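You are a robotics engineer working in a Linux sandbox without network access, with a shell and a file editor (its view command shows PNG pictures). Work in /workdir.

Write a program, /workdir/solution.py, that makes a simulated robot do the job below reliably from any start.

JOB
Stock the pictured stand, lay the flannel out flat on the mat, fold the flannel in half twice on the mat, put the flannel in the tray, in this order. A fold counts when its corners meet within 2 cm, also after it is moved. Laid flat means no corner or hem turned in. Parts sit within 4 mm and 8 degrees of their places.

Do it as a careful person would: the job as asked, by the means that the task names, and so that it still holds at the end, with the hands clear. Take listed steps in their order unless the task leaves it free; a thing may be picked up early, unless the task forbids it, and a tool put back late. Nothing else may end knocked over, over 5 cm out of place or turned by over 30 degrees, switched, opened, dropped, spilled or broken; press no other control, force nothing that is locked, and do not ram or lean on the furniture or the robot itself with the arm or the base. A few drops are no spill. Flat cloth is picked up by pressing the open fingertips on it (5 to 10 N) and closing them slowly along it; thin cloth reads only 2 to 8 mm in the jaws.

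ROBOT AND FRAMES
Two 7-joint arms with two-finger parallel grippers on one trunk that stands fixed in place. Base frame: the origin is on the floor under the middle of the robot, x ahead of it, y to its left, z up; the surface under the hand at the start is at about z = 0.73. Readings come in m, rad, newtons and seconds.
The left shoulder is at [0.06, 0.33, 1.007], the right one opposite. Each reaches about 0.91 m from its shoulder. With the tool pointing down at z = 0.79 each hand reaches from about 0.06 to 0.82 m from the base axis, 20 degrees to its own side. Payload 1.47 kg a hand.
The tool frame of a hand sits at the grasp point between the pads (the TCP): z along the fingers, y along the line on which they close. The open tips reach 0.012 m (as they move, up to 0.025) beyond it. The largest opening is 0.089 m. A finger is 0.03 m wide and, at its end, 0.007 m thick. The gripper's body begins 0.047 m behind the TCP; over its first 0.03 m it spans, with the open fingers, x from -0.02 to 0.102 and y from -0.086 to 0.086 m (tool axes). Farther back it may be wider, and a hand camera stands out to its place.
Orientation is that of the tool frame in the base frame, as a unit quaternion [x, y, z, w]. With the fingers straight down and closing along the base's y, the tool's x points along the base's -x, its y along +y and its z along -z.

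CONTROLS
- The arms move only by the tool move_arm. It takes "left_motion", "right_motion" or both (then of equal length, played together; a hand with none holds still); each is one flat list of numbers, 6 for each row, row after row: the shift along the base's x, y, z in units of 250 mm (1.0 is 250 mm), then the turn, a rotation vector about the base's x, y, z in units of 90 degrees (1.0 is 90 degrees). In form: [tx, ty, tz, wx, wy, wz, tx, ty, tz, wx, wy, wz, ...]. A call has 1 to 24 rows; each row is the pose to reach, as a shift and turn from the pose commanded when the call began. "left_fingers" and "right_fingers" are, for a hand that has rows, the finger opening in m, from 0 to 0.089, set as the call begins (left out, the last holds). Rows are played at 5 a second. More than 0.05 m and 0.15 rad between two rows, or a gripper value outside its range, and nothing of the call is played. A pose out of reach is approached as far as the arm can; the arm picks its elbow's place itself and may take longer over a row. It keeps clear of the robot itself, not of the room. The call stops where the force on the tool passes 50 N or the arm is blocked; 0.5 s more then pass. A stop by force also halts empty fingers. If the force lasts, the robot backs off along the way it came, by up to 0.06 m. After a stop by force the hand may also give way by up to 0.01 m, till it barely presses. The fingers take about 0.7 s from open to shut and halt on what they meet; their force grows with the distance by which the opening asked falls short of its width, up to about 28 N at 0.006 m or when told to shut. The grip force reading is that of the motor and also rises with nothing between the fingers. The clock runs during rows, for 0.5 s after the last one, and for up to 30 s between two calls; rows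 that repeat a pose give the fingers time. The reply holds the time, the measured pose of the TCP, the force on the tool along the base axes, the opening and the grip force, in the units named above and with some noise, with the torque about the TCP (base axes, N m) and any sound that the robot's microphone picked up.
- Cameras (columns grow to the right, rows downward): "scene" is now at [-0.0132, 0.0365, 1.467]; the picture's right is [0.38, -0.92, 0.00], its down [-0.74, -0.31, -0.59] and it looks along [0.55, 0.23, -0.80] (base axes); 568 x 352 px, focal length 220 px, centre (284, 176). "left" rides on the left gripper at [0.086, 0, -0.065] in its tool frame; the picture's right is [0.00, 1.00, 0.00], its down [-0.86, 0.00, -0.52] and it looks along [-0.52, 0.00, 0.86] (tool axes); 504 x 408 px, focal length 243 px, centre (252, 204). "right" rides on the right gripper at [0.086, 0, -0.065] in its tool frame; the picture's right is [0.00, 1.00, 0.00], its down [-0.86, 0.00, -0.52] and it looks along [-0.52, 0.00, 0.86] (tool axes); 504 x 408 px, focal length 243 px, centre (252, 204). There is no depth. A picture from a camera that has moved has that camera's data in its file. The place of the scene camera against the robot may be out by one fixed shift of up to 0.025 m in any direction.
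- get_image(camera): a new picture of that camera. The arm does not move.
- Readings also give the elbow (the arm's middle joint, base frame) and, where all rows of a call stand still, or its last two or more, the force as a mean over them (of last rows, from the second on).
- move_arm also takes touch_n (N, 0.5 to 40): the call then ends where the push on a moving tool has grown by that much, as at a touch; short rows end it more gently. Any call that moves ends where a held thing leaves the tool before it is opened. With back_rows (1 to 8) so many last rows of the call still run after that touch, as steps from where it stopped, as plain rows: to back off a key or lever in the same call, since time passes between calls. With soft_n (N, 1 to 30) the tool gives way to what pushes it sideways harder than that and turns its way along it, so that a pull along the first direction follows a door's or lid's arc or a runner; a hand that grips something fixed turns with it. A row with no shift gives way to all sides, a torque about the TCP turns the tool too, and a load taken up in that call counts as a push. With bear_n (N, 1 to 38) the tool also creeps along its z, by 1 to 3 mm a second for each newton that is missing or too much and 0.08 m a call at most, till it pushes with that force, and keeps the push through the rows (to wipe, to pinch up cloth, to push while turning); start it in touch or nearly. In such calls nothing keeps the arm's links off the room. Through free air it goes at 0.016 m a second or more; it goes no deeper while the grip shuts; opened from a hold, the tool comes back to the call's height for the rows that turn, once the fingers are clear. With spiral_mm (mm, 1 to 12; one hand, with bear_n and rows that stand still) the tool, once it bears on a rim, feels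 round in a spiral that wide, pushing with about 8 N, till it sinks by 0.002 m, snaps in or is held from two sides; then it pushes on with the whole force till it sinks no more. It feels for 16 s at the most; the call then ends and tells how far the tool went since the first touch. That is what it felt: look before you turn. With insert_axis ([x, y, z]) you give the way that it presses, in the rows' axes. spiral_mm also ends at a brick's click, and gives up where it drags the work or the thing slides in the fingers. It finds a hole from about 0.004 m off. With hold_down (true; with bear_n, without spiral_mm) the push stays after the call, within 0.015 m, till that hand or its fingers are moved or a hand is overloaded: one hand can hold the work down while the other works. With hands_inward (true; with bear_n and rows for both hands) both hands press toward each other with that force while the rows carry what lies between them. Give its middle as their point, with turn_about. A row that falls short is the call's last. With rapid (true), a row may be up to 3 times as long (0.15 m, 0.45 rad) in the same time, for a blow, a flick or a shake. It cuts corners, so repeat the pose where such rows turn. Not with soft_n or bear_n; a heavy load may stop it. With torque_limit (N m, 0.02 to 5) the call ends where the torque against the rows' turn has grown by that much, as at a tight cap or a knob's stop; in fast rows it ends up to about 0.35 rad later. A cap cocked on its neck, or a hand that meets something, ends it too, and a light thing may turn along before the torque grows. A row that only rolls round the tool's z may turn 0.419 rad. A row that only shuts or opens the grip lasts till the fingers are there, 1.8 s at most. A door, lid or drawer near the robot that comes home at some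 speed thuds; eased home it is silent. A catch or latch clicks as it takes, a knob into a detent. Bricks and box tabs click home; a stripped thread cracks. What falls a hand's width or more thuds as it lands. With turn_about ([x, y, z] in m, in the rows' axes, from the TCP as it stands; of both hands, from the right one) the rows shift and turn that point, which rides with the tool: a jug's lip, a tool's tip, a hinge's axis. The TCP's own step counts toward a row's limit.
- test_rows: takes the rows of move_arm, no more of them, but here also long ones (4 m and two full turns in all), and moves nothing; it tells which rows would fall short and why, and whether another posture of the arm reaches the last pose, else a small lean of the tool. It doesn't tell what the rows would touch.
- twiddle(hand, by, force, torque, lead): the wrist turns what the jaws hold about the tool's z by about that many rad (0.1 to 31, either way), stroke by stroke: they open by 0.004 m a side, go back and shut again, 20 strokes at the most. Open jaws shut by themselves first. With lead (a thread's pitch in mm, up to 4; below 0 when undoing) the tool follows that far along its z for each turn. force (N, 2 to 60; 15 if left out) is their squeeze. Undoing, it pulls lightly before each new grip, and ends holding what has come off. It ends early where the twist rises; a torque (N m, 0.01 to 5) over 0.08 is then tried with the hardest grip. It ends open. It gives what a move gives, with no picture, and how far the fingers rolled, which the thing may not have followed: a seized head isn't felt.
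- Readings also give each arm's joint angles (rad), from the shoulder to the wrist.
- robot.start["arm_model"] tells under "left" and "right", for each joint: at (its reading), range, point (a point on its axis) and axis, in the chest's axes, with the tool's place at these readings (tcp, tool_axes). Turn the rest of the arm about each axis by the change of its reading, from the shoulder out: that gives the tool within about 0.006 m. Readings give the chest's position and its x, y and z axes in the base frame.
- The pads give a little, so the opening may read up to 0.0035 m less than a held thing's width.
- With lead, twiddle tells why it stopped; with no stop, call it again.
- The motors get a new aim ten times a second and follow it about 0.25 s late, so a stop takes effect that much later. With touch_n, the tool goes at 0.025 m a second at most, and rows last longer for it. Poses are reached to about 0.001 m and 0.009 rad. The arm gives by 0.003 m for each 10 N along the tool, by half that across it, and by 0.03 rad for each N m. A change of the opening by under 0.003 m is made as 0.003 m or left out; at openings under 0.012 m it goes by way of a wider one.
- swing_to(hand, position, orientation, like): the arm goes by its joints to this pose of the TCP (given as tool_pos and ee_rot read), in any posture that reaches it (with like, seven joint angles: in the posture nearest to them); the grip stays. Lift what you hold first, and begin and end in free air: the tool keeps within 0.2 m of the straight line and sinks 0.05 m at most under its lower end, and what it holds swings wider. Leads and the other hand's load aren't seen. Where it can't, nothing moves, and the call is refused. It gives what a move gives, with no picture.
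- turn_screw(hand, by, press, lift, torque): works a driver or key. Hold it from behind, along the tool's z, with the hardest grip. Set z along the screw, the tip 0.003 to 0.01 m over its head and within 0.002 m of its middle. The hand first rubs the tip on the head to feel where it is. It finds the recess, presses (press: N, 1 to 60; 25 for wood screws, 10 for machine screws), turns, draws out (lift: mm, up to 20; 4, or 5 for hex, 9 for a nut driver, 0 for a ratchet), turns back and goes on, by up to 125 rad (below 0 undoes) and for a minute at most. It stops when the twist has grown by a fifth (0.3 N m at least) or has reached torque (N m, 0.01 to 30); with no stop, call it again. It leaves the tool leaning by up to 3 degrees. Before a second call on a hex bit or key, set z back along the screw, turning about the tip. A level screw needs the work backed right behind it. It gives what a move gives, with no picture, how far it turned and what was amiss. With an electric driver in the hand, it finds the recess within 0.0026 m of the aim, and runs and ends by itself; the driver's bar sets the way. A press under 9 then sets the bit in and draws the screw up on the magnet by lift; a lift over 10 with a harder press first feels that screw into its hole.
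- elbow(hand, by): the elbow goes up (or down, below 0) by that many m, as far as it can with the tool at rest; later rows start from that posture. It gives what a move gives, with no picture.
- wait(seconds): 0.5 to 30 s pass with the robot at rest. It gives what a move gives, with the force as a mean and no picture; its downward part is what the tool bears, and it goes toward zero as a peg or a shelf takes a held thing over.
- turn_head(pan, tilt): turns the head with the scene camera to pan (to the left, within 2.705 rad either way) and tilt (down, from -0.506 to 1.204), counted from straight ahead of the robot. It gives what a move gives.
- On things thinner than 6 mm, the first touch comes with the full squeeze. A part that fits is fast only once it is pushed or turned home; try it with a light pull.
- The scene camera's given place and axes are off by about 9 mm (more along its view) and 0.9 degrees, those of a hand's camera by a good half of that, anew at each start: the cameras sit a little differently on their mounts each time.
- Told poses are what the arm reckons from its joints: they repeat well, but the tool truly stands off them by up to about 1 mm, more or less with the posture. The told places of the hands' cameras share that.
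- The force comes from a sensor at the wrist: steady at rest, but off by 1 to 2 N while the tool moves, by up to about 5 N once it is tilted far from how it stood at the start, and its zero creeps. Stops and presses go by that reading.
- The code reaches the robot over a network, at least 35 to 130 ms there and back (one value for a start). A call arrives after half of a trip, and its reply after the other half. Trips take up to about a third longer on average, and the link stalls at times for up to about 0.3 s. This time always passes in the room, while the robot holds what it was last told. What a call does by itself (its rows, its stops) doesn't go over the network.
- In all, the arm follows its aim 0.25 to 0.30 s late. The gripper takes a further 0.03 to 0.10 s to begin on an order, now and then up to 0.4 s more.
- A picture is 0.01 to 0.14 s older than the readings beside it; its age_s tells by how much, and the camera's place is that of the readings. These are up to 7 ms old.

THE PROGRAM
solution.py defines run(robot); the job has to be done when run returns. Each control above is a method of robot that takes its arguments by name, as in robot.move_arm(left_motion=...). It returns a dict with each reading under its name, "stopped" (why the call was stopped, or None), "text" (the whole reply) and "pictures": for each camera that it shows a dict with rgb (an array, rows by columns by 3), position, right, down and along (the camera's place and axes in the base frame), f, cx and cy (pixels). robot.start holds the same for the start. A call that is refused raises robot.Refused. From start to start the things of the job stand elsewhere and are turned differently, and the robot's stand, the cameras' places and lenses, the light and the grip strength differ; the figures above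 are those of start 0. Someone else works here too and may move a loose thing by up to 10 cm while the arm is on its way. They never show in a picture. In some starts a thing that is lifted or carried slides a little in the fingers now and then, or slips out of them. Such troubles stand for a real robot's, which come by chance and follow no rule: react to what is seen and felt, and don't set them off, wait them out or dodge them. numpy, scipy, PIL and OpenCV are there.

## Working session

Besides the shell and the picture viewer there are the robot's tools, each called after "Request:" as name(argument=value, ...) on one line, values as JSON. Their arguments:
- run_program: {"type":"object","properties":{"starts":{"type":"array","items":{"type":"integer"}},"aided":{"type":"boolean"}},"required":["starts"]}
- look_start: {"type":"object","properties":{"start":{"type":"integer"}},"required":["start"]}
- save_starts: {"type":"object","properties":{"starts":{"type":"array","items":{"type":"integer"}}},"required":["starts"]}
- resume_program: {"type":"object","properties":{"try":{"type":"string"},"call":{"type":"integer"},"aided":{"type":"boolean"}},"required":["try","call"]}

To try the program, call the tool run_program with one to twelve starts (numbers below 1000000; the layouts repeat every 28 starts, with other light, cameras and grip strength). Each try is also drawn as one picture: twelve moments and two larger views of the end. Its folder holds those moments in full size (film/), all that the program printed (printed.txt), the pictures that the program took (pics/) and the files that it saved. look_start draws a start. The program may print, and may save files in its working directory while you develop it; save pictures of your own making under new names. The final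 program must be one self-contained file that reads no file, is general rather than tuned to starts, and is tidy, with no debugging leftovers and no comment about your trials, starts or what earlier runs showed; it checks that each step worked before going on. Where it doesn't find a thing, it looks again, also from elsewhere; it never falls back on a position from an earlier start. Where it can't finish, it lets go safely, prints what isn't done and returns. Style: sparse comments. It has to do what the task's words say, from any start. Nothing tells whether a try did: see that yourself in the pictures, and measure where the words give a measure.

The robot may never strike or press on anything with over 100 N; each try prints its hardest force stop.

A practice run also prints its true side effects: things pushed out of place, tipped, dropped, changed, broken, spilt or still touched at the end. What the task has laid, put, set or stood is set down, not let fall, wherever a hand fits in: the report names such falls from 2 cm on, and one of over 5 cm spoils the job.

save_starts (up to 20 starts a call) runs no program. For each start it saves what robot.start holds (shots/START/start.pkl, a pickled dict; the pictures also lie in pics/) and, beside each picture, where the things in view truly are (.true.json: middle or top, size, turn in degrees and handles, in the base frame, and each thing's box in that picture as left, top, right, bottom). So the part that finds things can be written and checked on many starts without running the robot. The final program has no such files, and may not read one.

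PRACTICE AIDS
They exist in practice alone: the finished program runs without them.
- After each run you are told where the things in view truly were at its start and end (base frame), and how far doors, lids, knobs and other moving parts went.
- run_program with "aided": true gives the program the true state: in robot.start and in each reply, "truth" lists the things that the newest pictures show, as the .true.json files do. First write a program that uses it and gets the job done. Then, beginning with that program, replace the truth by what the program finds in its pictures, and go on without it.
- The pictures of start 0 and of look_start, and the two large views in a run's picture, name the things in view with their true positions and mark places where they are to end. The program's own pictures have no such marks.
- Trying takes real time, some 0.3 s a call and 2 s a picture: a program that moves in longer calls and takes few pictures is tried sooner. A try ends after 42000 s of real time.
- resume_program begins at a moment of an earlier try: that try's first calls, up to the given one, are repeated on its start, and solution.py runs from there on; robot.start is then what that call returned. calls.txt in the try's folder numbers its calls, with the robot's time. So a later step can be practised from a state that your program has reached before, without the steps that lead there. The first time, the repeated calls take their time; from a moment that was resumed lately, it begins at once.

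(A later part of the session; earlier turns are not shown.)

View /workdir/view/a.png

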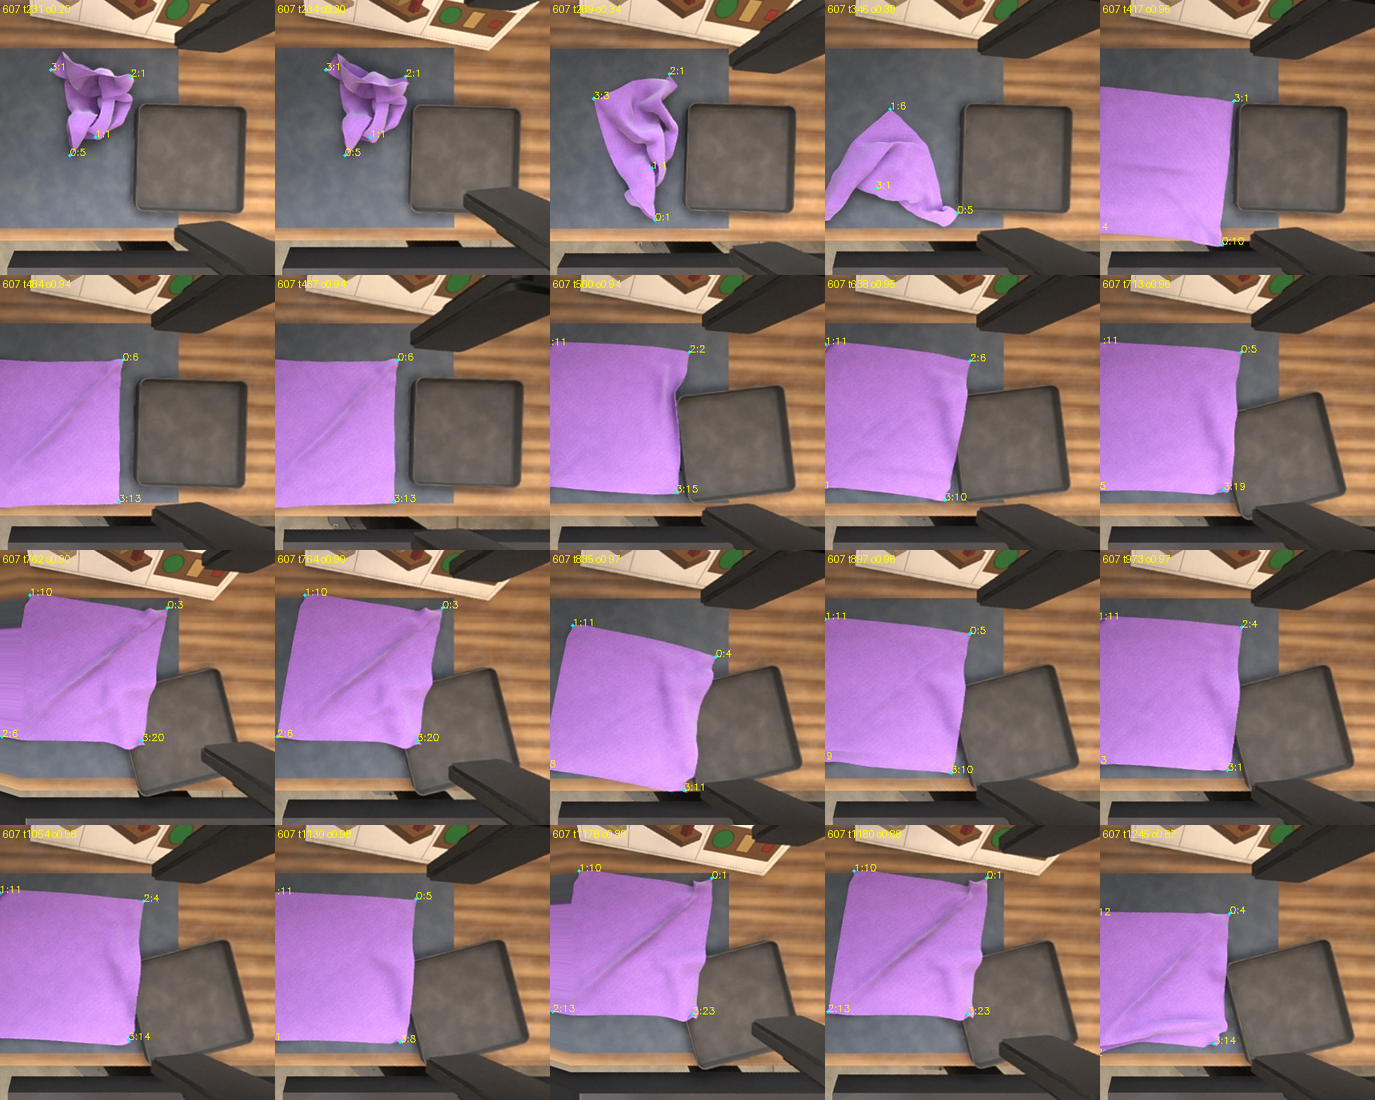

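```bash
cd /workdir && wc -l src/* && cat src/45_room.py src/90_main.py
```

```text
   289 src/10_core.py
   127 src/20_view.py
   352 src/25_shape.py
   143 src/28_bench.py
   441 src/30_stand.py
   174 src/40_outline.py
   125 src/45_room.py
   631 src/50_cloth.py
    22 src/90_main.py
  2304 total

# ---------------------------------------------------------------- making room on the mat

def footprint(thing):
    return thing.point(grid(np.linspace(-1, 1, 9), np.linspace(-1, 1, 9), [0]) * thing.shape.size / 2)


def shifted(thing, shift, turn):
    return Thing(thing.shape, thing.p + vec(shift, 0), turned(turn) * thing.rot)


def tray_heading(tray):
    """The one of the tray's two ways along which the wrists can lay the flannel in."""
    return wrap(tray.yaw, -0.25, PI / 2)


class Clearer:
    """Slides the tray and the leaflet off the mat, by less than would put them out of place."""
    MOST_SHIFT = 0.042

    def __init__(self, bench):
        self.bench, self.rig = bench, bench.rig

    def find_tray(self):
        bench, place = self.bench, self.bench[TRAY].p
        for attempt in range(4):
            views = [bench.view_of("right", place, 0.33 + 0.03 * attempt, yaw - attempt, 0.15) for yaw in (-1.6, -0.5)[:1 + (attempt > 0)]]
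            tray = find_level(TRAY, views, place, np.arange(0, PI / 2, 0.04))
            dbg("tray", tray.score, against_truth(tray))
            if tray.score > 0.4 and norm(tray.p - place) < 0.04:
                return bench.note(tray)
            place = tray.p if tray.score > 0.3 else place
        return bench[TRAY]

    def check_leaflet(self, goal):
        bench, front = self.bench, goal.point([-0.12, 0, 0])[:2]
        bench.park("right")
        leaflet = find_leaflet([bench.view_of("left", front + [0, y], 0.34, -PI / 2, 0.1) for y in (-0.08, 0.08)], goal)
        dbg("leaflet", leaflet.score, against_truth(leaflet), leaflet.p, leaflet.yaw, "goal", goal.p, goal.yaw)
        if leaflet.score > 0.2:
            bench.note(leaflet)

    def tray_goal(self, tray):
        """Where the tray is least in the way and well turned; None if it is good enough where it is."""
        def cost(place):
            hull = footprint(place)
            crowding = max(0, self.bench[MAT].inset(hull).max()) + max(0, 0.01 - self.bench[LEAFLET].distance(hull).min())
            return crowding + 0.2 * max(0, abs(tray_heading(place) + 0.25) - 0.4)

        goals = [(shifted(tray, (0, -shift), turn), 0.1 * shift + 0.01 * abs(turn))
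                 for shift, turn in grid(np.linspace(0, self.MOST_SHIFT, 5), np.linspace(-0.4, 0.4, 17))]
        goal = min(goals, key=lambda option: cost(option[0]) + option[1])[0]
        return goal if cost(goal) < cost(tray) - 0.012 else None

    def slide_tray(self, tray, goal):
        """Takes the tray by its rim and slides it."""
        rig, bench, options = self.rig, self.bench, []
        for side, flip in grid(np.arange(4) * PI / 2, (-PI / 2, PI / 2)):
            rim = vec(heading(side) * (TRAY.size[0] / 2 - 0.003), -0.001)
            yaw = wrap(tray.yaw + side + flip, azimuth("right", tray.point(rim)) - PI)
            poses = [Pose.by_point(place.point(rim), yaw + wrap(place.yaw - tray.yaw)) for place in (tray, goal)]
            if all(within_reach("right", pose) and bench.hand_room(pose, 0.04, 0, skip=[TRAY]) > 0 for pose in poses):
                options.append((heading(tray.yaw + side) @ [0.3, 1] + 0.1 * abs(yaw - rig.aim["right"].yaw), poses))
        if not options:
            return
        start, end = min(options, key=lambda option: option[0])[1]
        if not bench.travel("right", start.moved(0.04 * UP), fingers=0.035):
            return
        seen = fit(tray, [rig.look("right")], (6, 4, 3, 2), LEVEL)
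        dbg("tray again", seen.score, seen.p - tray.p, "goal", goal.p - tray.p, goal.yaw - tray.yaw)
        if seen.score > 0.3 and norm(seen.p - tray.p) < 0.008 and rig.go("right", start, step=0.005, rest=1, touch_n=6):
            rig.stay("right", 2, fingers=0.014)
            rig.stay("right", 2, fingers=0)
            dbg("tray grip", rig.gap("right"), rig.force("right"))
            if rig.gap("right") > 0.001:
                rig.go("right", end, step=0.004, rest=2, touch_n=15)
            dbg("tray slid", rig.gap("right"), rig.force("right"), rig.pose("right").p - end.p)
            rig.stay("right", 3, fingers=0.03)
        rig.go("right", rig.pose("right").moved(0.05 * UP), step=0.02, rest=1)

    def pusher(self, hand, start, end):
        """Poses before and after a push on the leaflet's front in which only the fingertips touch it."""
        bench, way = self.bench, heading(self.bench[LEAFLET].yaw)
        body = hand_points(0.0, 0.0)[hand_points(0.0, 0.0)[:, 2] < -0.03]
        for lean, turn in sorted(grid((0.2, 0.35, 0.5), np.arange(-1.6, 1.7, 0.4)), key=lambda pair: pair[0] + 0.2 * abs(pair[1])):
            yaw = wrap(angle_of(way) + turn, azimuth(hand, start) - PI)
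            tips = vec(way, 0) * (0.015 * abs(np.cos(turn)) + 0.007 * abs(np.sin(turn)))
            before, touching, after = (Pose.by_point(place - tips, yaw, lean * way) for place in (start - vec(0.02 * way, 0), start, end))
            if within_reach(hand, before) and within_reach(hand, after) and bench.room(touching.point(body)) > 0:
                return before, after
        return None

    def push_leaflet(self):
        """Pushes the leaflet back with the fingertips of both hands, low on its front; the end that juts out is pushed further."""
        rig, bench, leaflet = self.rig, self.bench, self.bench[LEAFLET]
        if bench[MAT].inset(footprint(leaflet)).max() < 0.003:
            return
        for lever in (0.18, 0.155, 0.13):
            turn = np.clip(-leaflet.yaw, -0.75 * lever, 0.75 * lever)
            goal = shifted(leaflet, 0.04 * heading(leaflet.yaw + turn / 2), turn)
            sides = (lever, -0.13) if turn < 0 else (0.13, -lever)
            pushes = {hand: self.pusher(hand, leaflet.point([-0.0855, side, -0.1025]), goal.point([-0.08, side, -0.1025]))
                      for hand, side in zip(HANDS, sides)}
            if all(pushes.values()):
                break
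        dbg("pushes", [push and (push[0].p, push[0].yaw, push[0].lean) for push in pushes.values()])
        if all(pushes.values()) and all(bench.travel(hand, pushes[hand][0], fingers=0) for hand in HANDS):
            rig.move({hand: [pushes[hand][1]] for hand in HANDS}, step=0.004, rest=1, touch_n=18)
            dbg("pushed", rig.now["stopped"], rig.force("left"), rig.force("right"))
            rig.move({hand: [rig.aim[hand].moved([-0.03, 0, 0.08])] for hand in HANDS}, step=0.02)
            self.check_leaflet(goal)

    def run(self):
        self.bench.park("left")
        for _ in range(2):
            tray = self.find_tray()
            goal = self.tray_goal(tray)
            if goal is None:
                break
            self.slide_tray(tray, goal)
            after = self.find_tray()
            if norm(after.p - tray.p) > 0.004 or abs(wrap(after.yaw - tray.yaw, 0, PI / 2)) > 0.05:
                break
        self.push_leaflet()


# ---------------------------------------------------------------- the job

def run(robot):
    bench = Bench(Rig(robot))
    try:
        bench.survey()
    except Exception as trouble:
        print(f"Neither the stand nor the flannel is done: {trouble}.")
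        return
    for worker, undone in ((Stocker(bench), "The stand is not fully stocked"), (Folder(bench), "The flannel is not folded and in the tray")):
        try:
            worker.run()
        except Exception as trouble:
            print(f"{undone}: {trouble}.")
            dbg(__import__("traceback").format_exc()[-900:])
            bench.bumps = 0
            with contextlib.suppress(Trouble, robot.Refused):
                worker.let_go()
    with contextlib.suppress(Trouble, robot.Refused):
        for hand in HANDS:
            bench.park(hand)
```

```bash
cd /workdir && sed -n 1,420p src/50_cloth.py
```

```text
# ---------------------------------------------------------------- handling the flannel

# depth: how far in from a hem or crease the cloth is held. overlap: how far in from its side. gap, gathered: the openings
# between which the pressed fingers gather a ridge. drift: how far the hand moves inward meanwhile, so that the outer finger
# sweeps an edge up. tilt: sets both fingertips down. press: the push. rise: how far the hand lifts off before it shuts.
# top: the cloth's height. least: what the shut jaws read with all layers in them. hang: how far the cloth hangs from them.
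# sweep: how far it is stroked flat when let go.
Bite = namedtuple("Bite", "depth overlap gap gathered drift tilt press rise top least hang sweep")
HEM = Bite(0.034, 0.012, 0.044, 0.012, 0.016, 0.02, 6, 0, 0.002, 0.0015, 0.301, 0.06)
TOP_LAYER = HEM._replace(gap=0.04, drift=0, tilt=0, press=5, top=0.004)
SHEET = Bite(0.018, 0.012, 0.048, 0.022, 0, 0, 6, 0.006, 0.002, 0.0018, 0.1495, 0)
CREASE = Bite(0.018, 0.01, 0.052, 0.026, 0, 0, 8, 0.0075, 0.004, 0.003, 0.1495, 0)
LAYERS = Bite(0.026, 0.017, 0.05, 0.01, 0, 0, 0, 0, 0.004, 0.00415, 0.1415, 0)
PACKET = Bite(0.036, 0.012, 0.048, 0.012, 0.018, 0.04, 7, 0, 0.007, 0.003, 0.1495, 0)
FORWARD, RIGHTWARD = vec(1, 0), vec(0, -1)
LEANS = sorted(grid(np.linspace(-0.7, 0.7, 15), np.linspace(-0.4, 0.4, 9)), key=lambda lean: lean ** 2 @ [1, 3])
Stop = namedtuple("Stop", "place height yaw")
Spot = namedtuple("Spot", "middle way run_up")
Step = namedtuple("Step", "do worked repeatable height top name")


class Pinch(namedtuple("Pinch", "hand mark offset inset yaw inward bite cost")):
    """A pinch beside a mark, which is a point of the flannel's outline."""

    @staticmethod
    def across(hand, mark, along, inward, bite, turn, inset=0.0):
        offset = inward * (bite.depth - bite.gap / 2) * (bite.drift > 0) + along * (bite.overlap + inset)
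        yaw = wrap(angle_of(along) + turn, azimuth(hand, mark + offset) - PI)
        return Pinch(hand, mark, offset, inset, yaw, inward, bite, min(1.0, 3 * abs(turn)) + 20 * inset)

    @property
    def held(self):
        return self.mark + self.offset + self.inward * self.bite.drift

    def with_bite(self, **changes):
        return self._replace(bite=self.bite._replace(**changes))

    def pose(self, z):
        return Pose.by_point(vec(self.mark + self.offset, z), self.yaw, self.inward * self.bite.tilt)


def abreast(middle, facing, span):
    """The places of the two hands side by side."""
    return {hand: middle + side * span / 2 * left_of(heading(facing)) for hand, side in zip(HANDS, (1, -1))}


def trailing(length, run_up, floor=0.0):
    """How far short of their last place, and how high, the hands pass as they lay down cloth that hangs by length.
    The lower hem touches down at a glancing angle, so that it is dragged out straight and not turned under."""
    room = min(1.0, run_up / 0.08)
    return [(length + run_up, length + 0.04), (length + run_up, length + 0.006 * room), (length - 0.025, length - 0.011 - 0.008 * room),
            (0.03, floor + 0.035), (0.012, floor + 0.016), (0, floor + 0.008)]


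class Hands:
    """Pinches, carries and lets go of cloth."""

    def __init__(self, bench):
        self.bench, self.rig = bench, bench.rig
        self.holding, self.missed, self.touched, self.leeway = {}, [], False, 0.0

    # ---- planning

    def lack(self, hand, pose, gap):
        """By how much reach and room fall short at a pose, in m."""
        elbow_room = norm((pose.point([0, 0, -0.25]) - SHOULDER[hand])[:2]) - 0.225
        slacks = [reach_slack(hand, pose) - 0.012, elbow_room, 0.08 * (wrist_slack(hand, pose) - 0.28),
                  3 * self.bench.hand_room(pose, gap, 0, floor=TABLE - 0.005)]
        return -sum(min(0, slack) for slack in slacks)

    def strain(self, pinch):
        """How awkward a pinch is: more so over the board's edge or where one has missed, impossible over the tray's rim."""
        pose, partner = pinch.pose(self.bench.support(pinch.held) + 0.005), other_hand(pinch.hand)
        swept = pose.point(grid((-0.017, 0, 0.017), np.linspace(-1, 1, 9) * (pinch.bite.gap / 2 + 0.009), [tip_reach(0)]))
        tray, board, lack = self.bench[TRAY].inset(swept), self.bench[BOARD].inset(swept), self.lack(pinch.hand, pose, pinch.bite.gap)
        if lack > 0.008 or tray.min() < 0.004 and tray.max() > 0 or partner in self.holding and apart(pose, self.rig.aim[partner]) < 0.008:
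            return np.inf
        misses = sum(norm(pinch.held - other.held) < 0.03 and abs(wrap(pinch.yaw - other.yaw, 0, PI)) < 0.3 for other in self.missed)
        return pinch.cost + 0.6 * misses + 100 * lack + 2 * (board.min() < 0 < board.max())

    def posture(self, hand, stop, way):
        """The most upright pose for a stop, leaning along the way rather than aside, with its cost."""
        best = (np.inf, None)
        for ahead, aside in LEANS:
            cost = ahead ** 2 + 3 * aside ** 2
            if cost > best[0]:
                break
            height = TABLE + stop.height + 0.017 * (abs(ahead) + abs(aside))
            pose = Pose.by_point(vec(stop.place, height), stop.yaw, ahead * way + aside * left_of(way))
            best = min(best, (cost + 200 * self.lack(hand, pose, 0.028), pose), key=lambda option: option[0])
        crossed = max(0, -stop.place[1] * np.sign(SHOULDER[hand][1]) - 0.3)
        return best[0] + 8 * crossed, best[1]

    def routes(self, stops, way):
        """The hands' poses for their stops, and how awkward they are at the worst."""
        postures = {hand: [self.posture(hand, stop, way) for stop in stops[hand]] for hand in stops}
        routes = {hand: [pose for _, pose in postures[hand]] for hand in stops}
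        crowding = max(max(0, 0.012 - apart(a, b)) for a, b in zip(*routes.values())) if len(routes) > 1 else 0
        return routes, sum(max(cost for cost, _ in postures[hand]) for hand in stops) + 1000 * crowding

    def best_pair(self, options, stops_of, way, limit):
        """The easiest pair of pinches, of each hand's options, with which the stops can be reached; with its cost."""
        rated = [[(self.strain(pinch), pinch) for pinch in options[hand]] for hand in HANDS]
        best = (limit, None)
        for (first, left), (second, right) in sorted(itertools.product(*rated), key=lambda pair: pair[0][0] + pair[1][0])[:12]:
            if first + second >= best[0]:
                break
            pair = {"left": left, "right": right}
            best = min(best, (first + second + self.routes(stops_of(pair), way)[1], pair), key=lambda option: option[0])
        return best

    # ---- handling

    def holds(self):
        """Whether each hand that had cloth still has it."""
        kept = {hand: pinch for hand, pinch in self.holding.items() if self.rig.gap(hand) > 0.001}
        whole, self.holding = len(kept) == len(self.holding), kept
        return whole

    def tips(self, hand):
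        return self.rig.pose(hand).point([0, 0, tip_reach(0)])

    def hover(self, pinch):
        arrived = self.bench.travel(pinch.hand, pinch.pose(self.bench.support(pinch.held) + 0.06), fingers=pinch.bite.gap)
        if arrived:
            self.rig.raise_elbow(pinch.hand)
        else:
            self.missed.append(pinch)
        return arrived

    def press(self, pinches):
        """Sets the open fingertips on the cloth. Returns whether they bear on it."""
        rig, force, self.touched = self.rig, max(pinch.bite.press for pinch in pinches), True
        rig.move({pinch.hand: [pinch.pose(self.bench.support(pinch.held) + pinch.bite.top + 0.003)] for pinch in pinches}, step=0.012, rest=1)
        return self.bear([pinch.hand for pinch in pinches], force)

    def bear(self, hands, force):
        return any(self.rig.stay(hands, 7, bear_n=force) and all(self.rig.force(hand)[2] > 0.4 * force for hand in hands) for _ in range(3))

    def tilt_down(self, pinch):
        """Tilts a hand that presses on a heap of cloth till its outer finger touches the ground beside it."""
        rig, hand, gap = self.rig, pinch.hand, pinch.bite.gap
        for _ in range(2):
            ends = rig.pose(hand).point(grid([0], (-gap / 2 - 0.003, gap / 2 + 0.003), [tip_reach(gap)]))
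            aloft = ends[:, 2].min() - self.bench.support(pinch.held)
            dbg("  aloft", hand, round(aloft * 1000, 1))
            if aloft > 0.001:
                pinch = pinch.with_bite(tilt=pinch.bite.tilt + min(0.15, (aloft + 0.0005) / (gap + 0.006)))
                rig.go(hand, pinch.pose(self.tips(hand)[2]), rest=1)
                self.bear([hand], pinch.bite.press)
            else:
                break

    def close(self, pinches, bearing):
        """Closes the pressed fingers step by step and lifts a little. Returns whether each hand has caught cloth."""
        rig, bite, hands = self.rig, pinches[0].bite, [pinch.hand for pinch in pinches]
        steps = max(1, round((bite.gap - bite.gathered) / 0.008))
        for opening in np.linspace(bite.gap, bite.gathered, steps + 1)[1:]:
            if bearing:
                rig.move({pinch.hand: [rig.aim[pinch.hand].moved(vec(pinch.inward * bite.drift / steps, 0))] for pinch in pinches},
                         fingers=opening, bear_n=bite.press)
                bearing = not rig.now["stopped"]
        if bearing:
            if bite.rise:
                rig.move({hand: [rig.aim[hand].moved(bite.rise * UP)] for hand in hands}, rest=1)
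            rig.stay(hands, 1, fingers=0)
            dbg("  shut", [rig.gap(hand) for hand in hands])
            dbg_look(self, "shut", hands)
        rig.move({pinch.hand: [Pose.by_point(self.tips(pinch.hand) + 0.02 * UP, pinch.yaw)] for pinch in pinches}, step=0.008, rest=1)
        dbg("pinch", bearing, hands, [rig.gap(hand) for hand in hands])
        self.holding.update((pinch.hand, pinch) for pinch in pinches if bearing and HEM.least <= rig.gap(pinch.hand) < 0.016)
        empty = [pinch for pinch in pinches if pinch.hand not in self.holding]
        self.missed += empty
        if empty:
            rig.stay([pinch.hand for pinch in empty], 3, fingers=bite.gap)
        return not empty

    def full(self):
        """Whether each hand has a full ridge of cloth; one that jams the jaws loses its inner layers."""
        return all(pinch.bite.least < self.rig.gap(hand) < 0.0095 for hand, pinch in self.holding.items())

    def take_tip(self, pinch):
        """Goes over a tip of the flannel, follows it if it has shifted and pinches it. Returns whether the hand holds it."""
        for _ in range(4):
            if self.strain(pinch) == np.inf or not self.hover(pinch):
                break
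            into = unit(pinch.held - pinch.mark)
            near = Outline(self.rig.look(pinch.hand), pinch.mark, 0.24, self.bench.support(pinch.held) - TABLE + pinch.bite.top)
            tip = near.tip_near(pinch.mark, into)
            dbg("near", pinch.hand, None if tip is None else (tip - pinch.mark) * 1000, corner_truth(pinch.mark if tip is None else tip))
            if tip is not None and self.strain(pinch._replace(mark=tip)) < np.inf:
                pinch = pinch._replace(mark=tip)
            if near.covers(pinch.mark + pinch.offset):
                bearing = self.press([pinch])
                if bearing and pinch.bite.drift and not near.covers(pinch.mark + pinch.offset - pinch.inward * pinch.bite.gap / 2):
                    self.tilt_down(pinch)
                if self.close([pinch], bearing):
                    return True
                pinch = pinch._replace(offset=pinch.offset + 0.007 * into)
            elif near.found:
                pinch = pinch._replace(mark=near.outermost(pinch.mark, -into))
            else:
                break
        self.missed.append(pinch)
        return False

    def take_together(self, pinches):
        """Pinches with the hovering hands at once. Returns whether each holds the cloth well."""
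        return self.close(pinches, self.press(pinches)) and self.full()

    def take_layers(self, crease, hems):
        """Pinches two layers at their open hems. Lifting their crease raises a ridge in both; nearly shut fingers run down it
        to the hems and sink, which nests the outer layer on the inner one."""
        rig, hand, along, span = self.rig, hems.hand, unit(hems.held - crease.held), norm(hems.held - crease.held)

        def astride(distance, height, lean):
            return Pose.by_point(vec(crease.held + distance * along, TABLE + height), hems.yaw, -lean * along)

        def raised(height, lean=0.0):
            return Pose.by_point(vec(crease.held, TABLE + height), crease.yaw, lean * along)

        rig.go(hand, astride(0.08, 0.112, 0.5), fingers=hems.bite.gap)
        rig.go(crease.hand, raised(0.085, 0.15), step=0.008, rest=1)
        rig.go(hand, astride(0.056, 0.082, 0.5), astride(0.048, 0.059, 0.5), step=0.01, rest=1)
        rig.stay(hand, 3, fingers=hems.bite.gathered)
        for low, high, step in ((0.039, 0.085, 0.008), (0.016, 0.062, 0.005)):
            rig.move({hand: [astride(span - 0.015, low, 0.33)], crease.hand: [raised(high)]}, step=step, rest=2)
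        rig.stay(hand, 1, fingers=0)
        dbg_look(self, "shut", [hand])
        dbg("pinch", True, [hand], [rig.gap(hand)])
        self.holding[hand] = hems
        return self.holds() and self.full()

    def poise(self, pair, outline):
        """Brings both hands over their pinches. Returns whether the flannel still lies there as outlined."""
        self.bench.park("left")
        return self.hover(pair["right"]) and self.hover(pair["left"]) and outline.unmoved([self.rig.look(hand) for hand in HANDS])

    def take_both(self, pair):
        """Pinches with both poised hands. Returns whether both hold the cloth well."""
        if pair["left"].bite is not CREASE:
            return self.take_together(list(pair.values()))
        self.touched = self.take_together([pair["left"]])
        slim = self.rig.gap("left") < 0.00405 + self.leeway / 3  # the layers of a thicker ridge would not meet
        return self.touched and slim and self.take_layers(pair["left"], pair["right"])

    def carry(self, stops, way, step, rest=0, **options):
        """Takes the held cloth through stops. Returns whether all went well."""
        done = self.rig.move(self.routes(stops, way)[0], step=step, rest=rest, **options)
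        if not done and self.rig.bumped():
            self.bench.bumps += 1
        return self.holds() and (done or "touch_n" in options)

    def near_tray(self, places):
        return self.bench[TRAY].inset(np.array(places)).max() > -0.07

    def drag(self, hand, stop, way):
        """Draws held cloth along the table, or well above the tray's rim where that is near."""
        start = stop._replace(place=self.tips(hand)[:2], yaw=self.rig.aim[hand].yaw)
        stops = [end._replace(height=0.06) for end in (start, stop)] if self.near_tray([start.place, stop.place]) else [stop]
        return self.carry({hand: stops}, way, 0.018, rest=1)

    def release(self, way, sweep=0.0):
        """Opens the hands and lifts them; with a sweep, the rear fingers first stroke the pinched hem flat."""
        rig, hands = self.rig, sorted(self.holding)
        ends = {hand: Stop(self.tips(hand)[:2], self.tips(hand)[2] - TABLE, rig.aim[hand].yaw) for hand in hands}
        middle = np.mean([end.place for end in ends.values()], 0)
        rig.stay(hands, 2, fingers=0.028)
        self.holding = {}
        strokes = [([(0.005, 0), (0.5 * sweep, -0.004), (sweep, -0.004)], 0.006)] if sweep else []
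        for path, step in strokes + [([(sweep + 0.004, 0.012), (sweep + 0.012, 0.05)], 0.014)]:
            self.carry({hand: [Stop(end.place + way * ahead + 0.16 * min(ahead, sweep) * unit(end.place - middle), end.height + up, end.yaw)
                               for ahead, up in path] for hand, end in ends.items()}, way, step, rest=1)

    def let_go(self):
        """Sets down whatever cloth the hands still hold; what hangs from them is trailed over the mat toward the robot."""
        self.holds()
        for hand in set(HANDS) - set(self.holding):
            if self.holding:
                self.rig.go(hand, self.rig.aim[hand].moved(0.03 * UP), fingers=0.03)
                self.bench.park(hand)
        if self.holding:
            pinches, mat, tips = dict(self.holding), self.bench[MAT].p, {hand: self.tips(hand) for hand in self.holding}
            middle = np.mean(list(tips.values()), 0)
            way, up = -unit(sum(pinch.inward for pinch in pinches.values())), middle[2] - TABLE
            end, path = vec(max(middle[0], mat[0] - 0.2), middle[1]), []
            if up > 0.08:
                way, end = vec(-1, 0), vec(mat[0] - 0.13, np.clip(middle[1], mat[1] - 0.05, mat[1] + 0.03))
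                path.append((min(up, 0.3) - 0.02, up))
            places = {hand: tip[:2] + end - middle[:2] for hand, tip in tips.items()}
            cramped = self.near_tray(list(places.values()))
            path.append((0, 0.028 if cramped else self.bench.support(end) - TABLE + 0.012))
            self.carry({hand: [Stop(place - short * way, height, self.rig.aim[hand].yaw) for short, height in path]
                        for hand, place in places.items()}, way, 0.025, rest=1)
            self.holding = pinches
            self.release(way, 0 if cramped else min(pinch.bite.sweep for pinch in pinches.values()) / 2)


class Folder(Hands):
    """Spreads the flannel, folds it twice and lays it in the tray."""
    HANDY = vec(0.38, 0.16)
    MOST_STEPS = 60

    def __init__(self, bench):
        super().__init__(bench)
        self.place, self.laid_edge, self.open_sides = bench[MAT].p[:2], [], []
        self.passes, self.repeats, self.doubts, self.stalls = 0, 0, 0, 0
        self.doubled, self.snagged, self.curled = False, False, []

    def look(self, height=0.42, top=HEM.top):
        """The outline from above; where it is cut off or missing, the hand looks again from elsewhere."""
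        bench, place, found = self.bench, self.place, []
        hand = "left" if place[1] > 0.03 else "right"
        bench.park(other_hand(hand))
        bench.unwind(hand)
        for attempt, shift in enumerate([(0, 0), (0, 0), (0.05, -0.15), (-0.1, 0.15), (0.1, 0.1), (-0.1, -0.1)]):
            view = bench.view_of(hand, place, height + 0.02 * min(attempt, 3), -PI / 2, 0.12)
            outline = Outline(view, place, 0.9, bench.support(place) - TABLE + top)
            found += [outline] * bool(outline.found)
            if outline.whole and (norm(outline.middle - place) < 0.07 or attempt > 0):
                break
            place, height = outline.middle if outline.found else bench[MAT].p[:2] + shift, 0.42
            if outline.found and not outline.whole:
                place = place + 0.025 * (attempt + 1) * unit(outline.points[~outline.seen].mean(0) - place)
        if not found:
            raise Trouble("the flannel was not found")
        outline = found[-1] if found[-1].whole else max(found, key=lambda outline: outline.area)
        self.place = outline.middle
        dbg("outline %.3f uneven %.1f" % (outline.area / SIDE ** 2, 1000 * outline.unevenness()), outline.size, cloth_truth(), "fill %.3f" % (outline.area / outline.size.prod()), outline.whole)
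        return outline

    def spot(self, toward, length, width, run_up):
        """A handy place on the mat for a rectangle that is laid along a heading, clear of other things and with room for the run-up."""
        bench, options = self.bench, []
        rim = np.array([vec(place * [length, width] / 2, 0.008) for place in grid(*[np.linspace(-1, 1, 11)] * 2) if np.abs(place).max() > 0.99])
        touchdown = grid([-length / 2 - run_up], np.linspace(-width, width, 11) / 2, [0])
        leeway = MAT.size[:2] / 2 - turned(toward).apply(rim).max(0)[:2]
        for x, y, turn in grid(np.linspace(-leeway[0], leeway[0], 17), np.linspace(-leeway[1], leeway[1], 23), (-0.1, -0.05, 0, 0.05, 0.1)):
            middle = bench[MAT].p + [x, y, 0]
            points, line = (turned(toward + turn).apply(part) + middle for part in (rim, touchdown))
            rooms = vec(bench[MAT].inset(points).min() + 0.006, -bench[TRAY].inset(points).max() - 0.02, 0.003 - bench[BOARD].inset(points).max(),
                        bench[STAND].distance(points).min(), bench[LEAFLET].distance(points).min() - 0.04)
            short = max(0, bench[TRAY].inset(line).max() + 0.005, bench[LEAFLET].inset(line).max() + 0.005)
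            reach = {hand: norm((points - SHOULDER[hand])[:, :2]) for hand in HANDS}
            far_right = np.argmax(points @ [1, -1, 0])
            stretch = rises(reach["right"][far_right], 0.685, 0.703) * (length == SIDE) + rises(-reach["left"].min(), -0.255, -0.225) * (width < SIDE)
            handiness = 2 * np.abs(middle[:2] - self.HANDY).sum() + 0.5 * (abs(turn) + stretch) + 10 * max(0, middle[1] - 0.3)
            options.append((np.exp(-rooms / 0.012).sum() + handiness + 6 * short, Spot(middle[:2], heading(toward + turn), max(0.03, run_up - short))))
        return min(options, key=lambda option: option[0])[1]

    # ---- laying it out flat

    def pinches(self, hand, tip, side):
        """Ways of pinching a tip: a flat one across the hem that leaves it on that side, a rolled one across its point.
        Of doubled cloth only the top layer is taken, so that it falls open."""
        rolled = 1 - rises(tip.angle, 0.9, 1.3)
        for (twist, inset), flip in itertools.product(((0, 0), (0.4, 0), (-0.4, 0), (0.8, 0), (1.2, 0), (0, 0.009), (0, 0.022)), (0, PI)):
            along = heading(angle_of(tip.ways[side]) + side * (rolled * tip.angle / 2 + twist))
            flat = Pinch.across(hand, tip.p, along, side * left_of(along), HEM, flip, inset)
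            share = max(rolled, rises(twist, 0.2, 0.8))
            offset = (1 - share) * flat.offset + share * 0.022 * unit(tip.ways[1] + tip.ways[-1])
            cost = 0.1 * (flip != 0) + 1.2 * abs(twist) + 45 * inset
            pinch = flat._replace(offset=offset, cost=cost).with_bite(drift=HEM.drift * (share < 0.5))
            yield pinch._replace(offset=pinch.held - tip.p, bite=TOP_LAYER) if self.doubled and rolled < 0.25 else pinch

    @staticmethod
    def laying(pair, spot, span):
        """The stops that trail the hanging flannel onto the mat, from its far side toward the robot."""
        facing, length = angle_of(-spot.way), HEM.hang
        turn = wrap(facing + PI / 2 - angle_of(pair["left"].mark - pair["right"].mark))
        path = [(length - 0.07, length + 0.04)] + trailing(length, spot.run_up)
        middle = spot.middle + left_of(spot.way) * (pair["left"].inset - pair["right"].inset) / 2
        return {hand: [Stop(abreast(middle - (short + SIDE / 2 - length) * spot.way, facing, span)[hand], up,
                            wrap(facing + PI / 2, pinch.yaw + turn, PI)) for short, up in path] for hand, pinch in pair.items()}

    def lifting(self, pair, spot, span):
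        """The stops that lift the held hem from where the hands are and turn it across the spot."""
        tips, stops = {hand: self.tips(hand)[:2] for hand in HANDS}, {hand: [] for hand in HANDS}
        across, middle = tips["left"] - tips["right"], (tips["left"] + tips["right"]) / 2
        top = {hand: laying[0] for hand, laying in self.laying(pair, spot, span).items()}
        goal, turn = (top["left"].place + top["right"].place) / 2, wrap(angle_of(spot.way) - PI / 2 - angle_of(across))
        for share, rise in ((0, 0.2), (0.15, 0.45), (0.4, 0.7), (0.7, 0.9), (1, 1)):
            places = abreast(middle + share * (goal - middle), angle_of(-spot.way) - (1 - share) * turn, span + (1 - rise) * (norm(across) - span))
            for hand in HANDS:
                stops[hand].append(Stop(places[hand], top[hand].height * rise, pair[hand].yaw + share * (top[hand].yaw - pair[hand].yaw)))
        return stops

    def choose(self, outline, spot):
        """The best pinches at the two ends of a hem, in the order in which to make them; None if no hem can be taken."""
        def stops_of(pair):
            return {hand: stops[2::4] for hand, stops in self.laying(pair, spot, SIDE - 2 * HEM.overlap).items()}

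        def joins(ends, *tips):
            return all(any(norm(tip.p - end) < 0.075 for end in ends) for tip in tips)

        def unfolds(a, b):
            return any(side @ left_of(unit(a.p - b.p)) > 0.75 for side in self.open_sides[:1])

        # Taking the edge just laid again only helps a flannel that is nearly open and was held cleanly. An open one gains by
        # being turned over, as it is when the right hand comes first; a curled corner that is left alone then faces the mat.
        again = 3 + self.repeats if self.snagged or self.repeats else np.interp(outline.area / SIDE ** 2, (0.84, 0.88, 0.94, 0.97), (3, -1, -1, 2.5))
        hems = sorted(((cost + again * joins(self.laid_edge, a, b) - 3 * unfolds(a, b), a, b) for cost, a, b in outline.hems()),
                      key=lambda hem: hem[0])
        best = (hems[0][0] + 4 if hems else 0, None, False)
        for (cost, a, b), (first, second) in itertools.product(hems, (HANDS, HANDS[::-1])):
            turn = abs(wrap(angle_of(spot.way) - PI / 2 - angle_of(a.p - b.p if first == "left" else b.p - a.p)))
            cost += 0.3 * turn - 1.5 * (first == "right" and bool(self.curled) and not (joins(self.curled, a) or joins(self.curled, b)))
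            if cost < best[0] and turn < 1.9:
                options = {first: list(self.pinches(first, a, 1)), second: list(self.pinches(second, b, -1))}
                strain, pair = self.best_pair(options, stops_of, -spot.way, best[0] - cost)
                if pair:
                    best = (cost + strain, [pair[first], pair[second]][::1 if a.angle < b.angle else -1], joins(self.laid_edge, a, b))
        dbg("choose %.2f" % best[0], best[1] and [(p.hand, p.mark, round(p.yaw, 2), p.bite.drift > 0, corner_truth(p.mark)) for p in best[1]])
        self.repeats = (self.repeats + 1) * best[2]
        return best[1]

    def take_hem(self, first, second):
        """Pinches one tip, draws it aside if the other hand needs the room, and pinches the other."""
        self.bench.park(second.hand)
```

```bash
cd /workdir && sed -n 420,640p src/50_cloth.py
```

```text
        self.bench.park(second.hand)
        if not self.take_tip(first):
            return False
        away = unit(first.mark - second.mark)
        for shift in np.arange(0, 0.13, 0.02):
            stop = Stop(self.holding[first.hand].held + away * shift, 0.02 + 0.012 * (shift > 0), first.yaw)
            pose = self.posture(first.hand, stop, away)[1]
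            if min(apart(pose, second.pose(TABLE + up)) for up in (0, 0.06)) > 0.025:
                break
        if shift > 0 and not self.drag(first.hand, stop, away):
            return False
        return self.take_tip(second) and len(self.holding) == 2

    def lay(self, pair, spot):
        """Lifts the held hem, draws it taut and lays the flannel on the spot."""
        way, widest = -spot.way, SIDE + 0.008 - sum(HEM.overlap + pinch.inset for pinch in pair.values())
        span = min(norm(self.tips("left") - self.tips("right")), widest - 0.015)
        while span < 0.25 and self.routes(self.lifting(pair, spot, span), way)[1] > 2:
            span += 0.02
        if not self.carry(self.lifting(pair, spot, span), way, 0.035, rest=2):
            return
        if not self.carry({hand: stops[:1] for hand, stops in self.laying(pair, spot, widest).items()}, way, 0.003, touch_n=4):
            return
        dbg("stretched", span, norm(self.tips("left") - self.tips("right")), self.rig.gap("left"), self.rig.gap("right"))
        laying = self.laying(pair, spot, norm(self.tips("left") - self.tips("right")) - 0.005)
        self.snagged = self.doubled or max(self.rig.gap(hand) for hand in HANDS) > 0.0034
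        if not self.carry({hand: stops[:3] for hand, stops in laying.items()}, way, 0.025, rest=3):
            return
        dbg_look(self, "hang")
        self.open_sides = self.open_sides[1:]
        if self.carry({hand: stops[3:] for hand, stops in laying.items()}, way, 0.026, rest=2):
            self.place, self.laid_edge, self.missed = spot.middle, [self.tips(hand)[:2] + 0.02 * spot.way for hand in HANDS], []
            self.release(spot.way, HEM.sweep)

    def draw(self, outline):
        """Draws a tip of the flannel out, and toward the place where both hands reach well."""
        shift, mat, options = (self.HANDY + self.bench[MAT].p[:2]) / 2 - outline.middle, self.bench[MAT].p[:2], []
        for tip, hand, side in itertools.product(outline.tips, HANDS, (1, -1)):
            outward = unit(tip.p - outline.middle)
            goal = np.clip(tip.p + shift + 0.05 * outward, mat - 0.17, mat + 0.17)
            for pinch in self.pinches(hand, tip, side):
                stop = Stop(goal, 0.03, wrap(pinch.yaw, azimuth(hand, goal) - PI))
                if abs(stop.yaw - pinch.yaw) < 1:
                    options.append((self.strain(pinch) + tip.angle - 15 * outward @ (goal - tip.p), pinch, stop))
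        options = [(cost + self.posture(pinch.hand, stop, pinch.inward)[0], pinch, stop)
                   for cost, pinch, stop in sorted(options, key=lambda option: option[0])[:12] if cost < np.inf]
        if not options:
            raise Trouble("the flannel lies where no hand can pinch it")
        _, pinch, stop = min(options, key=lambda option: option[0])
        dbg("draw", pinch.hand, pinch.mark, stop.place, corner_truth(pinch.mark))
        self.bench.park(other_hand(pinch.hand))
        if self.take_tip(pinch) and self.drag(pinch.hand, stop, pinch.inward):
            self.place = (outline.middle + stop.place) / 2

    def spread(self, outline):
        """One step toward a flat flannel: a hem is taken and laid afresh or, if none can be, a tip is drawn out."""
        self.doubled = bool(self.laid_edge) and outline.area < 0.62 * SIDE ** 2 and self.passes % 3 < 2
        spot = self.spot(PI, SIDE, SIDE, 0.08)
        dbg("spot", spot.middle - self.bench[MAT].p[:2], spot, self.doubled)
        pinches = self.choose(outline, spot)
        if pinches is None:
            self.draw(outline)
        elif self.take_hem(*pinches):
            self.lay({pinch.hand: pinch for pinch in pinches}, spot)
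        self.passes, self.curled = self.passes + 1, []
        return True

    def is_flat(self, outline):
        """Whether it lies open and square on the mat, with its far corners, which end up on the outside of the packet, not curled up."""
        slack = 0.0007 * max(0, self.passes - 4)
        dbg("flat %.1f %.1f" % (1000 * outline.unevenness(), 1000 * outline.shear()), (1000 * outline.bluntness()).round())
        if outline.unevenness() > 0.012 + 1.2 * slack or outline.bluntness().max() > 0.0105 + 0.3 * slack or outline.shear() > 0.009 + slack:
            return False
        if self.bench[MAT].inset(outline.corners).min() < -0.012:
            return False
        for corner, yaw, limit in zip(outline.corners[2:], (-1.0, 1.0 - 2 * PI), (0.008, 0.0075)):
            height = outline.curl(corner, self.bench.view_of("left", corner, 0.13, yaw, 1.0))
            dbg("curl %.1f" % (1000 * height), corner_truth(corner))
            if height > limit + max(slack, 0.0012 * self.doubts):
                self.curled, self.doubts = [corner], self.doubts + 1
                return False
        return True

    # ---- folding and stowing

    def moving(self, pair, spot):
        """The stops that lift the flannel by a crease till it hangs, and trail it down on a spot."""
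        left, right = (pair[hand].held for hand in HANDS)
        turn, span, stops = wrap(angle_of(spot.way) - PI / 2 - angle_of(left - right)), 0.99 * norm(left - right), {}
        aside = left_of(spot.way) * (sum(pinch.offset for pinch in pair.values()) @ turned(-turn).apply(vec(left_of(spot.way), 0))[:2]) / 2
        floor = self.bench.support(spot.middle) - TABLE + pair["left"].bite.top / 2
        for hand, pinch in pair.items():
            length = pinch.bite.hang
            end = spot.middle + spot.way * (length - SIDE / 4) + aside
            path = [(end - spot.way * short, up, turn) for short, up in trailing(length, spot.run_up, floor)]
            shares = np.arange(0, 1, 0.55 / max(abs(turn), 0.55))
            path = [((1 - share) * (left + right) / 2 + share * path[0][0], path[0][1], share * turn) for share in shares] + path
            stops[hand] = [Stop(abreast(place, angle_of(left - right) - PI / 2 + twist, span)[hand], up, pinch.yaw + twist) for place, up, twist in path]
        return stops

    @staticmethod
    def at_ends(marks, bites):
        """Each hand's ways of pinching its end of the line between two marks; on a short line the cameras must face outward."""
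        along = unit(marks[1] - marks[0])
        ways = grid((0, PI), (0, 0.017, 0.034, 0.05)) if bites[0] is SHEET else grid((0, 0.15, 0.3), [0])
        return {hand: [Pinch.across(hand, mark, side * along, left_of(along), bite, turn, inset) for turn, inset in ways]
                for hand, mark, bite, side in zip(HANDS, marks, bites, (1, -1))}

    def take_up(self, outline, marks, bites, spot):
        """Lifts the flannel by the line between two marks and brings it to where it starts to trail. Returns whether it did."""
        pair = self.best_pair(self.at_ends(marks, bites), lambda pair: self.moving(pair, spot), spot.way, 8)[1]
        dbg("plan", spot, pair and [(p.mark, round(p.yaw, 2)) for p in pair.values()])
        if not (pair and self.poise(pair, outline) and self.take_both(pair)):
            return False
        self.place = spot.middle
        return self.carry({hand: stops[:-5] for hand, stops in self.moving(pair, spot).items()}, spot.way, 0.022, rest=1)

    def lay_down(self, spot):
        """Trails the hanging flannel onto a spot. Returns whether both hands brought it there."""
        dbg_look(self, "high")
        stops = self.moving(self.holding, spot)
        if not (self.carry({hand: stops[hand][-6:-4] for hand in HANDS}, spot.way, 0.02, rest=2)
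                and self.carry({hand: stops[hand][-4:] for hand in HANDS}, spot.way, 0.024, rest=1)):
            return False
        dbg_look(self, "down")
        self.place, self.laid_edge = spot.middle, [self.tips(hand)[:2] + 0.02 * spot.way for hand in HANDS]
        self.release(spot.way)
        return True

    def first_fold(self, outline):
        """Lifts the flannel by its middle so that its halves hang together, turns it and lays it down as a strip with the crease
        on the left and the near half, whose corners were pinched last, underneath."""
        spot = self.spot(PI / 2, SIDE / 2, SIDE, 0.11)
        return self.take_up(outline, outline.midline(3), (SHEET, SHEET), spot) and self.lay_down(spot)

    def second_fold(self, outline):
        """Folds the strip in the same way, to a packet with the new crease toward the robot."""
        spot, layers = self.spot(PI + 0.08, SIDE / 2, SIDE / 2, 0.11), LAYERS._replace(least=max(0.0032, LAYERS.least - self.leeway / 6))
        return self.take_up(outline, outline.midline(3), (CREASE, layers), spot) and self.lay_down(spot)

    def stow(self, outline):
        """Carries the packet by its crease and draws it into the tray over the far rim."""
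        def spot_in(tray):
            way = -heading(tray_heading(tray))
            return Spot(tray.p[:2] - 0.006 * way, way, 0.08)

        tray, depth = Clearer(self.bench).find_tray(), PACKET.depth + (0, -0.003, 0.003, -0.006, 0.006)[self.stalls]
        bite = PACKET._replace(depth=depth, gap=depth + PACKET.gathered, drift=depth / 2, hang=(SIDE - depth) / 2)
        if not self.take_up(outline, outline.crease_ends(), (bite, bite), spot_in(tray)):
            return False
        seen = find_level(TRAY, [self.rig.look(hand) for hand in HANDS], tray.p, np.arange(0, PI / 2, 0.04))
        dbg("tray from above", seen.score, against_truth(seen))
        if seen.score > 0.3 and 0.008 < norm(seen.p - tray.p) < 0.13:
            tray = self.bench.note(seen)
        return self.lay_down(spot_in(tray))

    def is_strip(self, outline):
        return outline.is_folded(SIDE / 2, SIDE + 0.003, self.leeway)

    def is_packet(self, outline):
        if not outline.is_folded(SIDE / 2, SIDE / 2, self.leeway + 0.0005):
            return False
        self.bench.park("left")
        stagger = outline.stagger(self.bench.view_of("right", outline.box[2], 0.13, -4.4, 0.9))
        dbg("stagger %.1f" % (1000 * stagger))
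        return stagger < 0.0193 + self.leeway

    def in_tray(self, outline):
        return self.bench[TRAY].inset(outline.points).min() > 0.003

    def is_stowed(self, outline):
        """Whether it lies inside the tray's rim with its corners still together."""
        tray, leeway = fit(self.bench[TRAY], [outline.view], (8, 6, 4, 3, 2), LEVEL), min(3 * self.leeway - 0.001, self.leeway + 0.005)
        dbg("tray at last", tray.score, against_truth(tray), tray.inset(outline.points).min())
        dbg("blunt %.1f" % (1000 * outline.bluntness().max()))
        self.bench.note(tray if tray.score > 0.3 else Clearer(self.bench).find_tray())
        return self.in_tray(outline) and outline.is_folded(SIDE / 2, SIDE / 2, leeway) and outline.bluntness().max() < 0.01 + leeway

    def run(self):
        """Does one step at a time and looks. A step that fails is repeated if it can be; else the flannel is laid out afresh."""
        def untouched_sheet(outline):
            return not self.touched and outline.unevenness() < 0.016

        def untouched_strip(outline):
            return not self.touched and outline.is_folded(SIDE / 2, SIDE, self.leeway + 0.004)

        def stray_packet(outline):
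            return not self.in_tray(outline) and outline.is_folded(SIDE / 2, SIDE / 2, self.leeway + 0.005)

        steps = [Step(self.spread, self.is_flat, None, 0.42, HEM.top, "lay the flannel out flat"),
                 Step(self.first_fold, self.is_strip, untouched_sheet, 0.35, CREASE.top, "fold the flannel once"),
                 Step(self.second_fold, self.is_packet, untouched_strip, 0.28, PACKET.top, "fold the flannel again"),
                 Step(self.stow, self.is_stowed, stray_packet, 0.3, PACKET.top, "put the flannel in the tray")]
        self.bench.lowest = TABLE + 0.13
        Clearer(self.bench).run()
        done, outline = 0, self.look()
        for count in range(self.MOST_STEPS):
            step, self.touched, self.leeway = steps[done], False, 0.0003 * max(0, count - 32)
            finished = step.do(outline)
            self.let_go()
            outline = self.look(step.height, step.top)
            if finished and step.worked(outline):
                done, self.stalls = done + 1, 0
            elif done and self.stalls < 4 and step.repeatable(outline):
                self.stalls += 1
            elif done:
                done, self.stalls, self.passes = 0, 0, 0
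                self.open_sides = [RIGHTWARD] if outline.size[1] > 0.3 else [FORWARD, RIGHTWARD]
            dbg("STEP", step.name, "->", done, "t=%.0f" % self.rig.now["t"])
            if done == len(steps):
                return
        raise Trouble("it could not " + steps[done].name)
```

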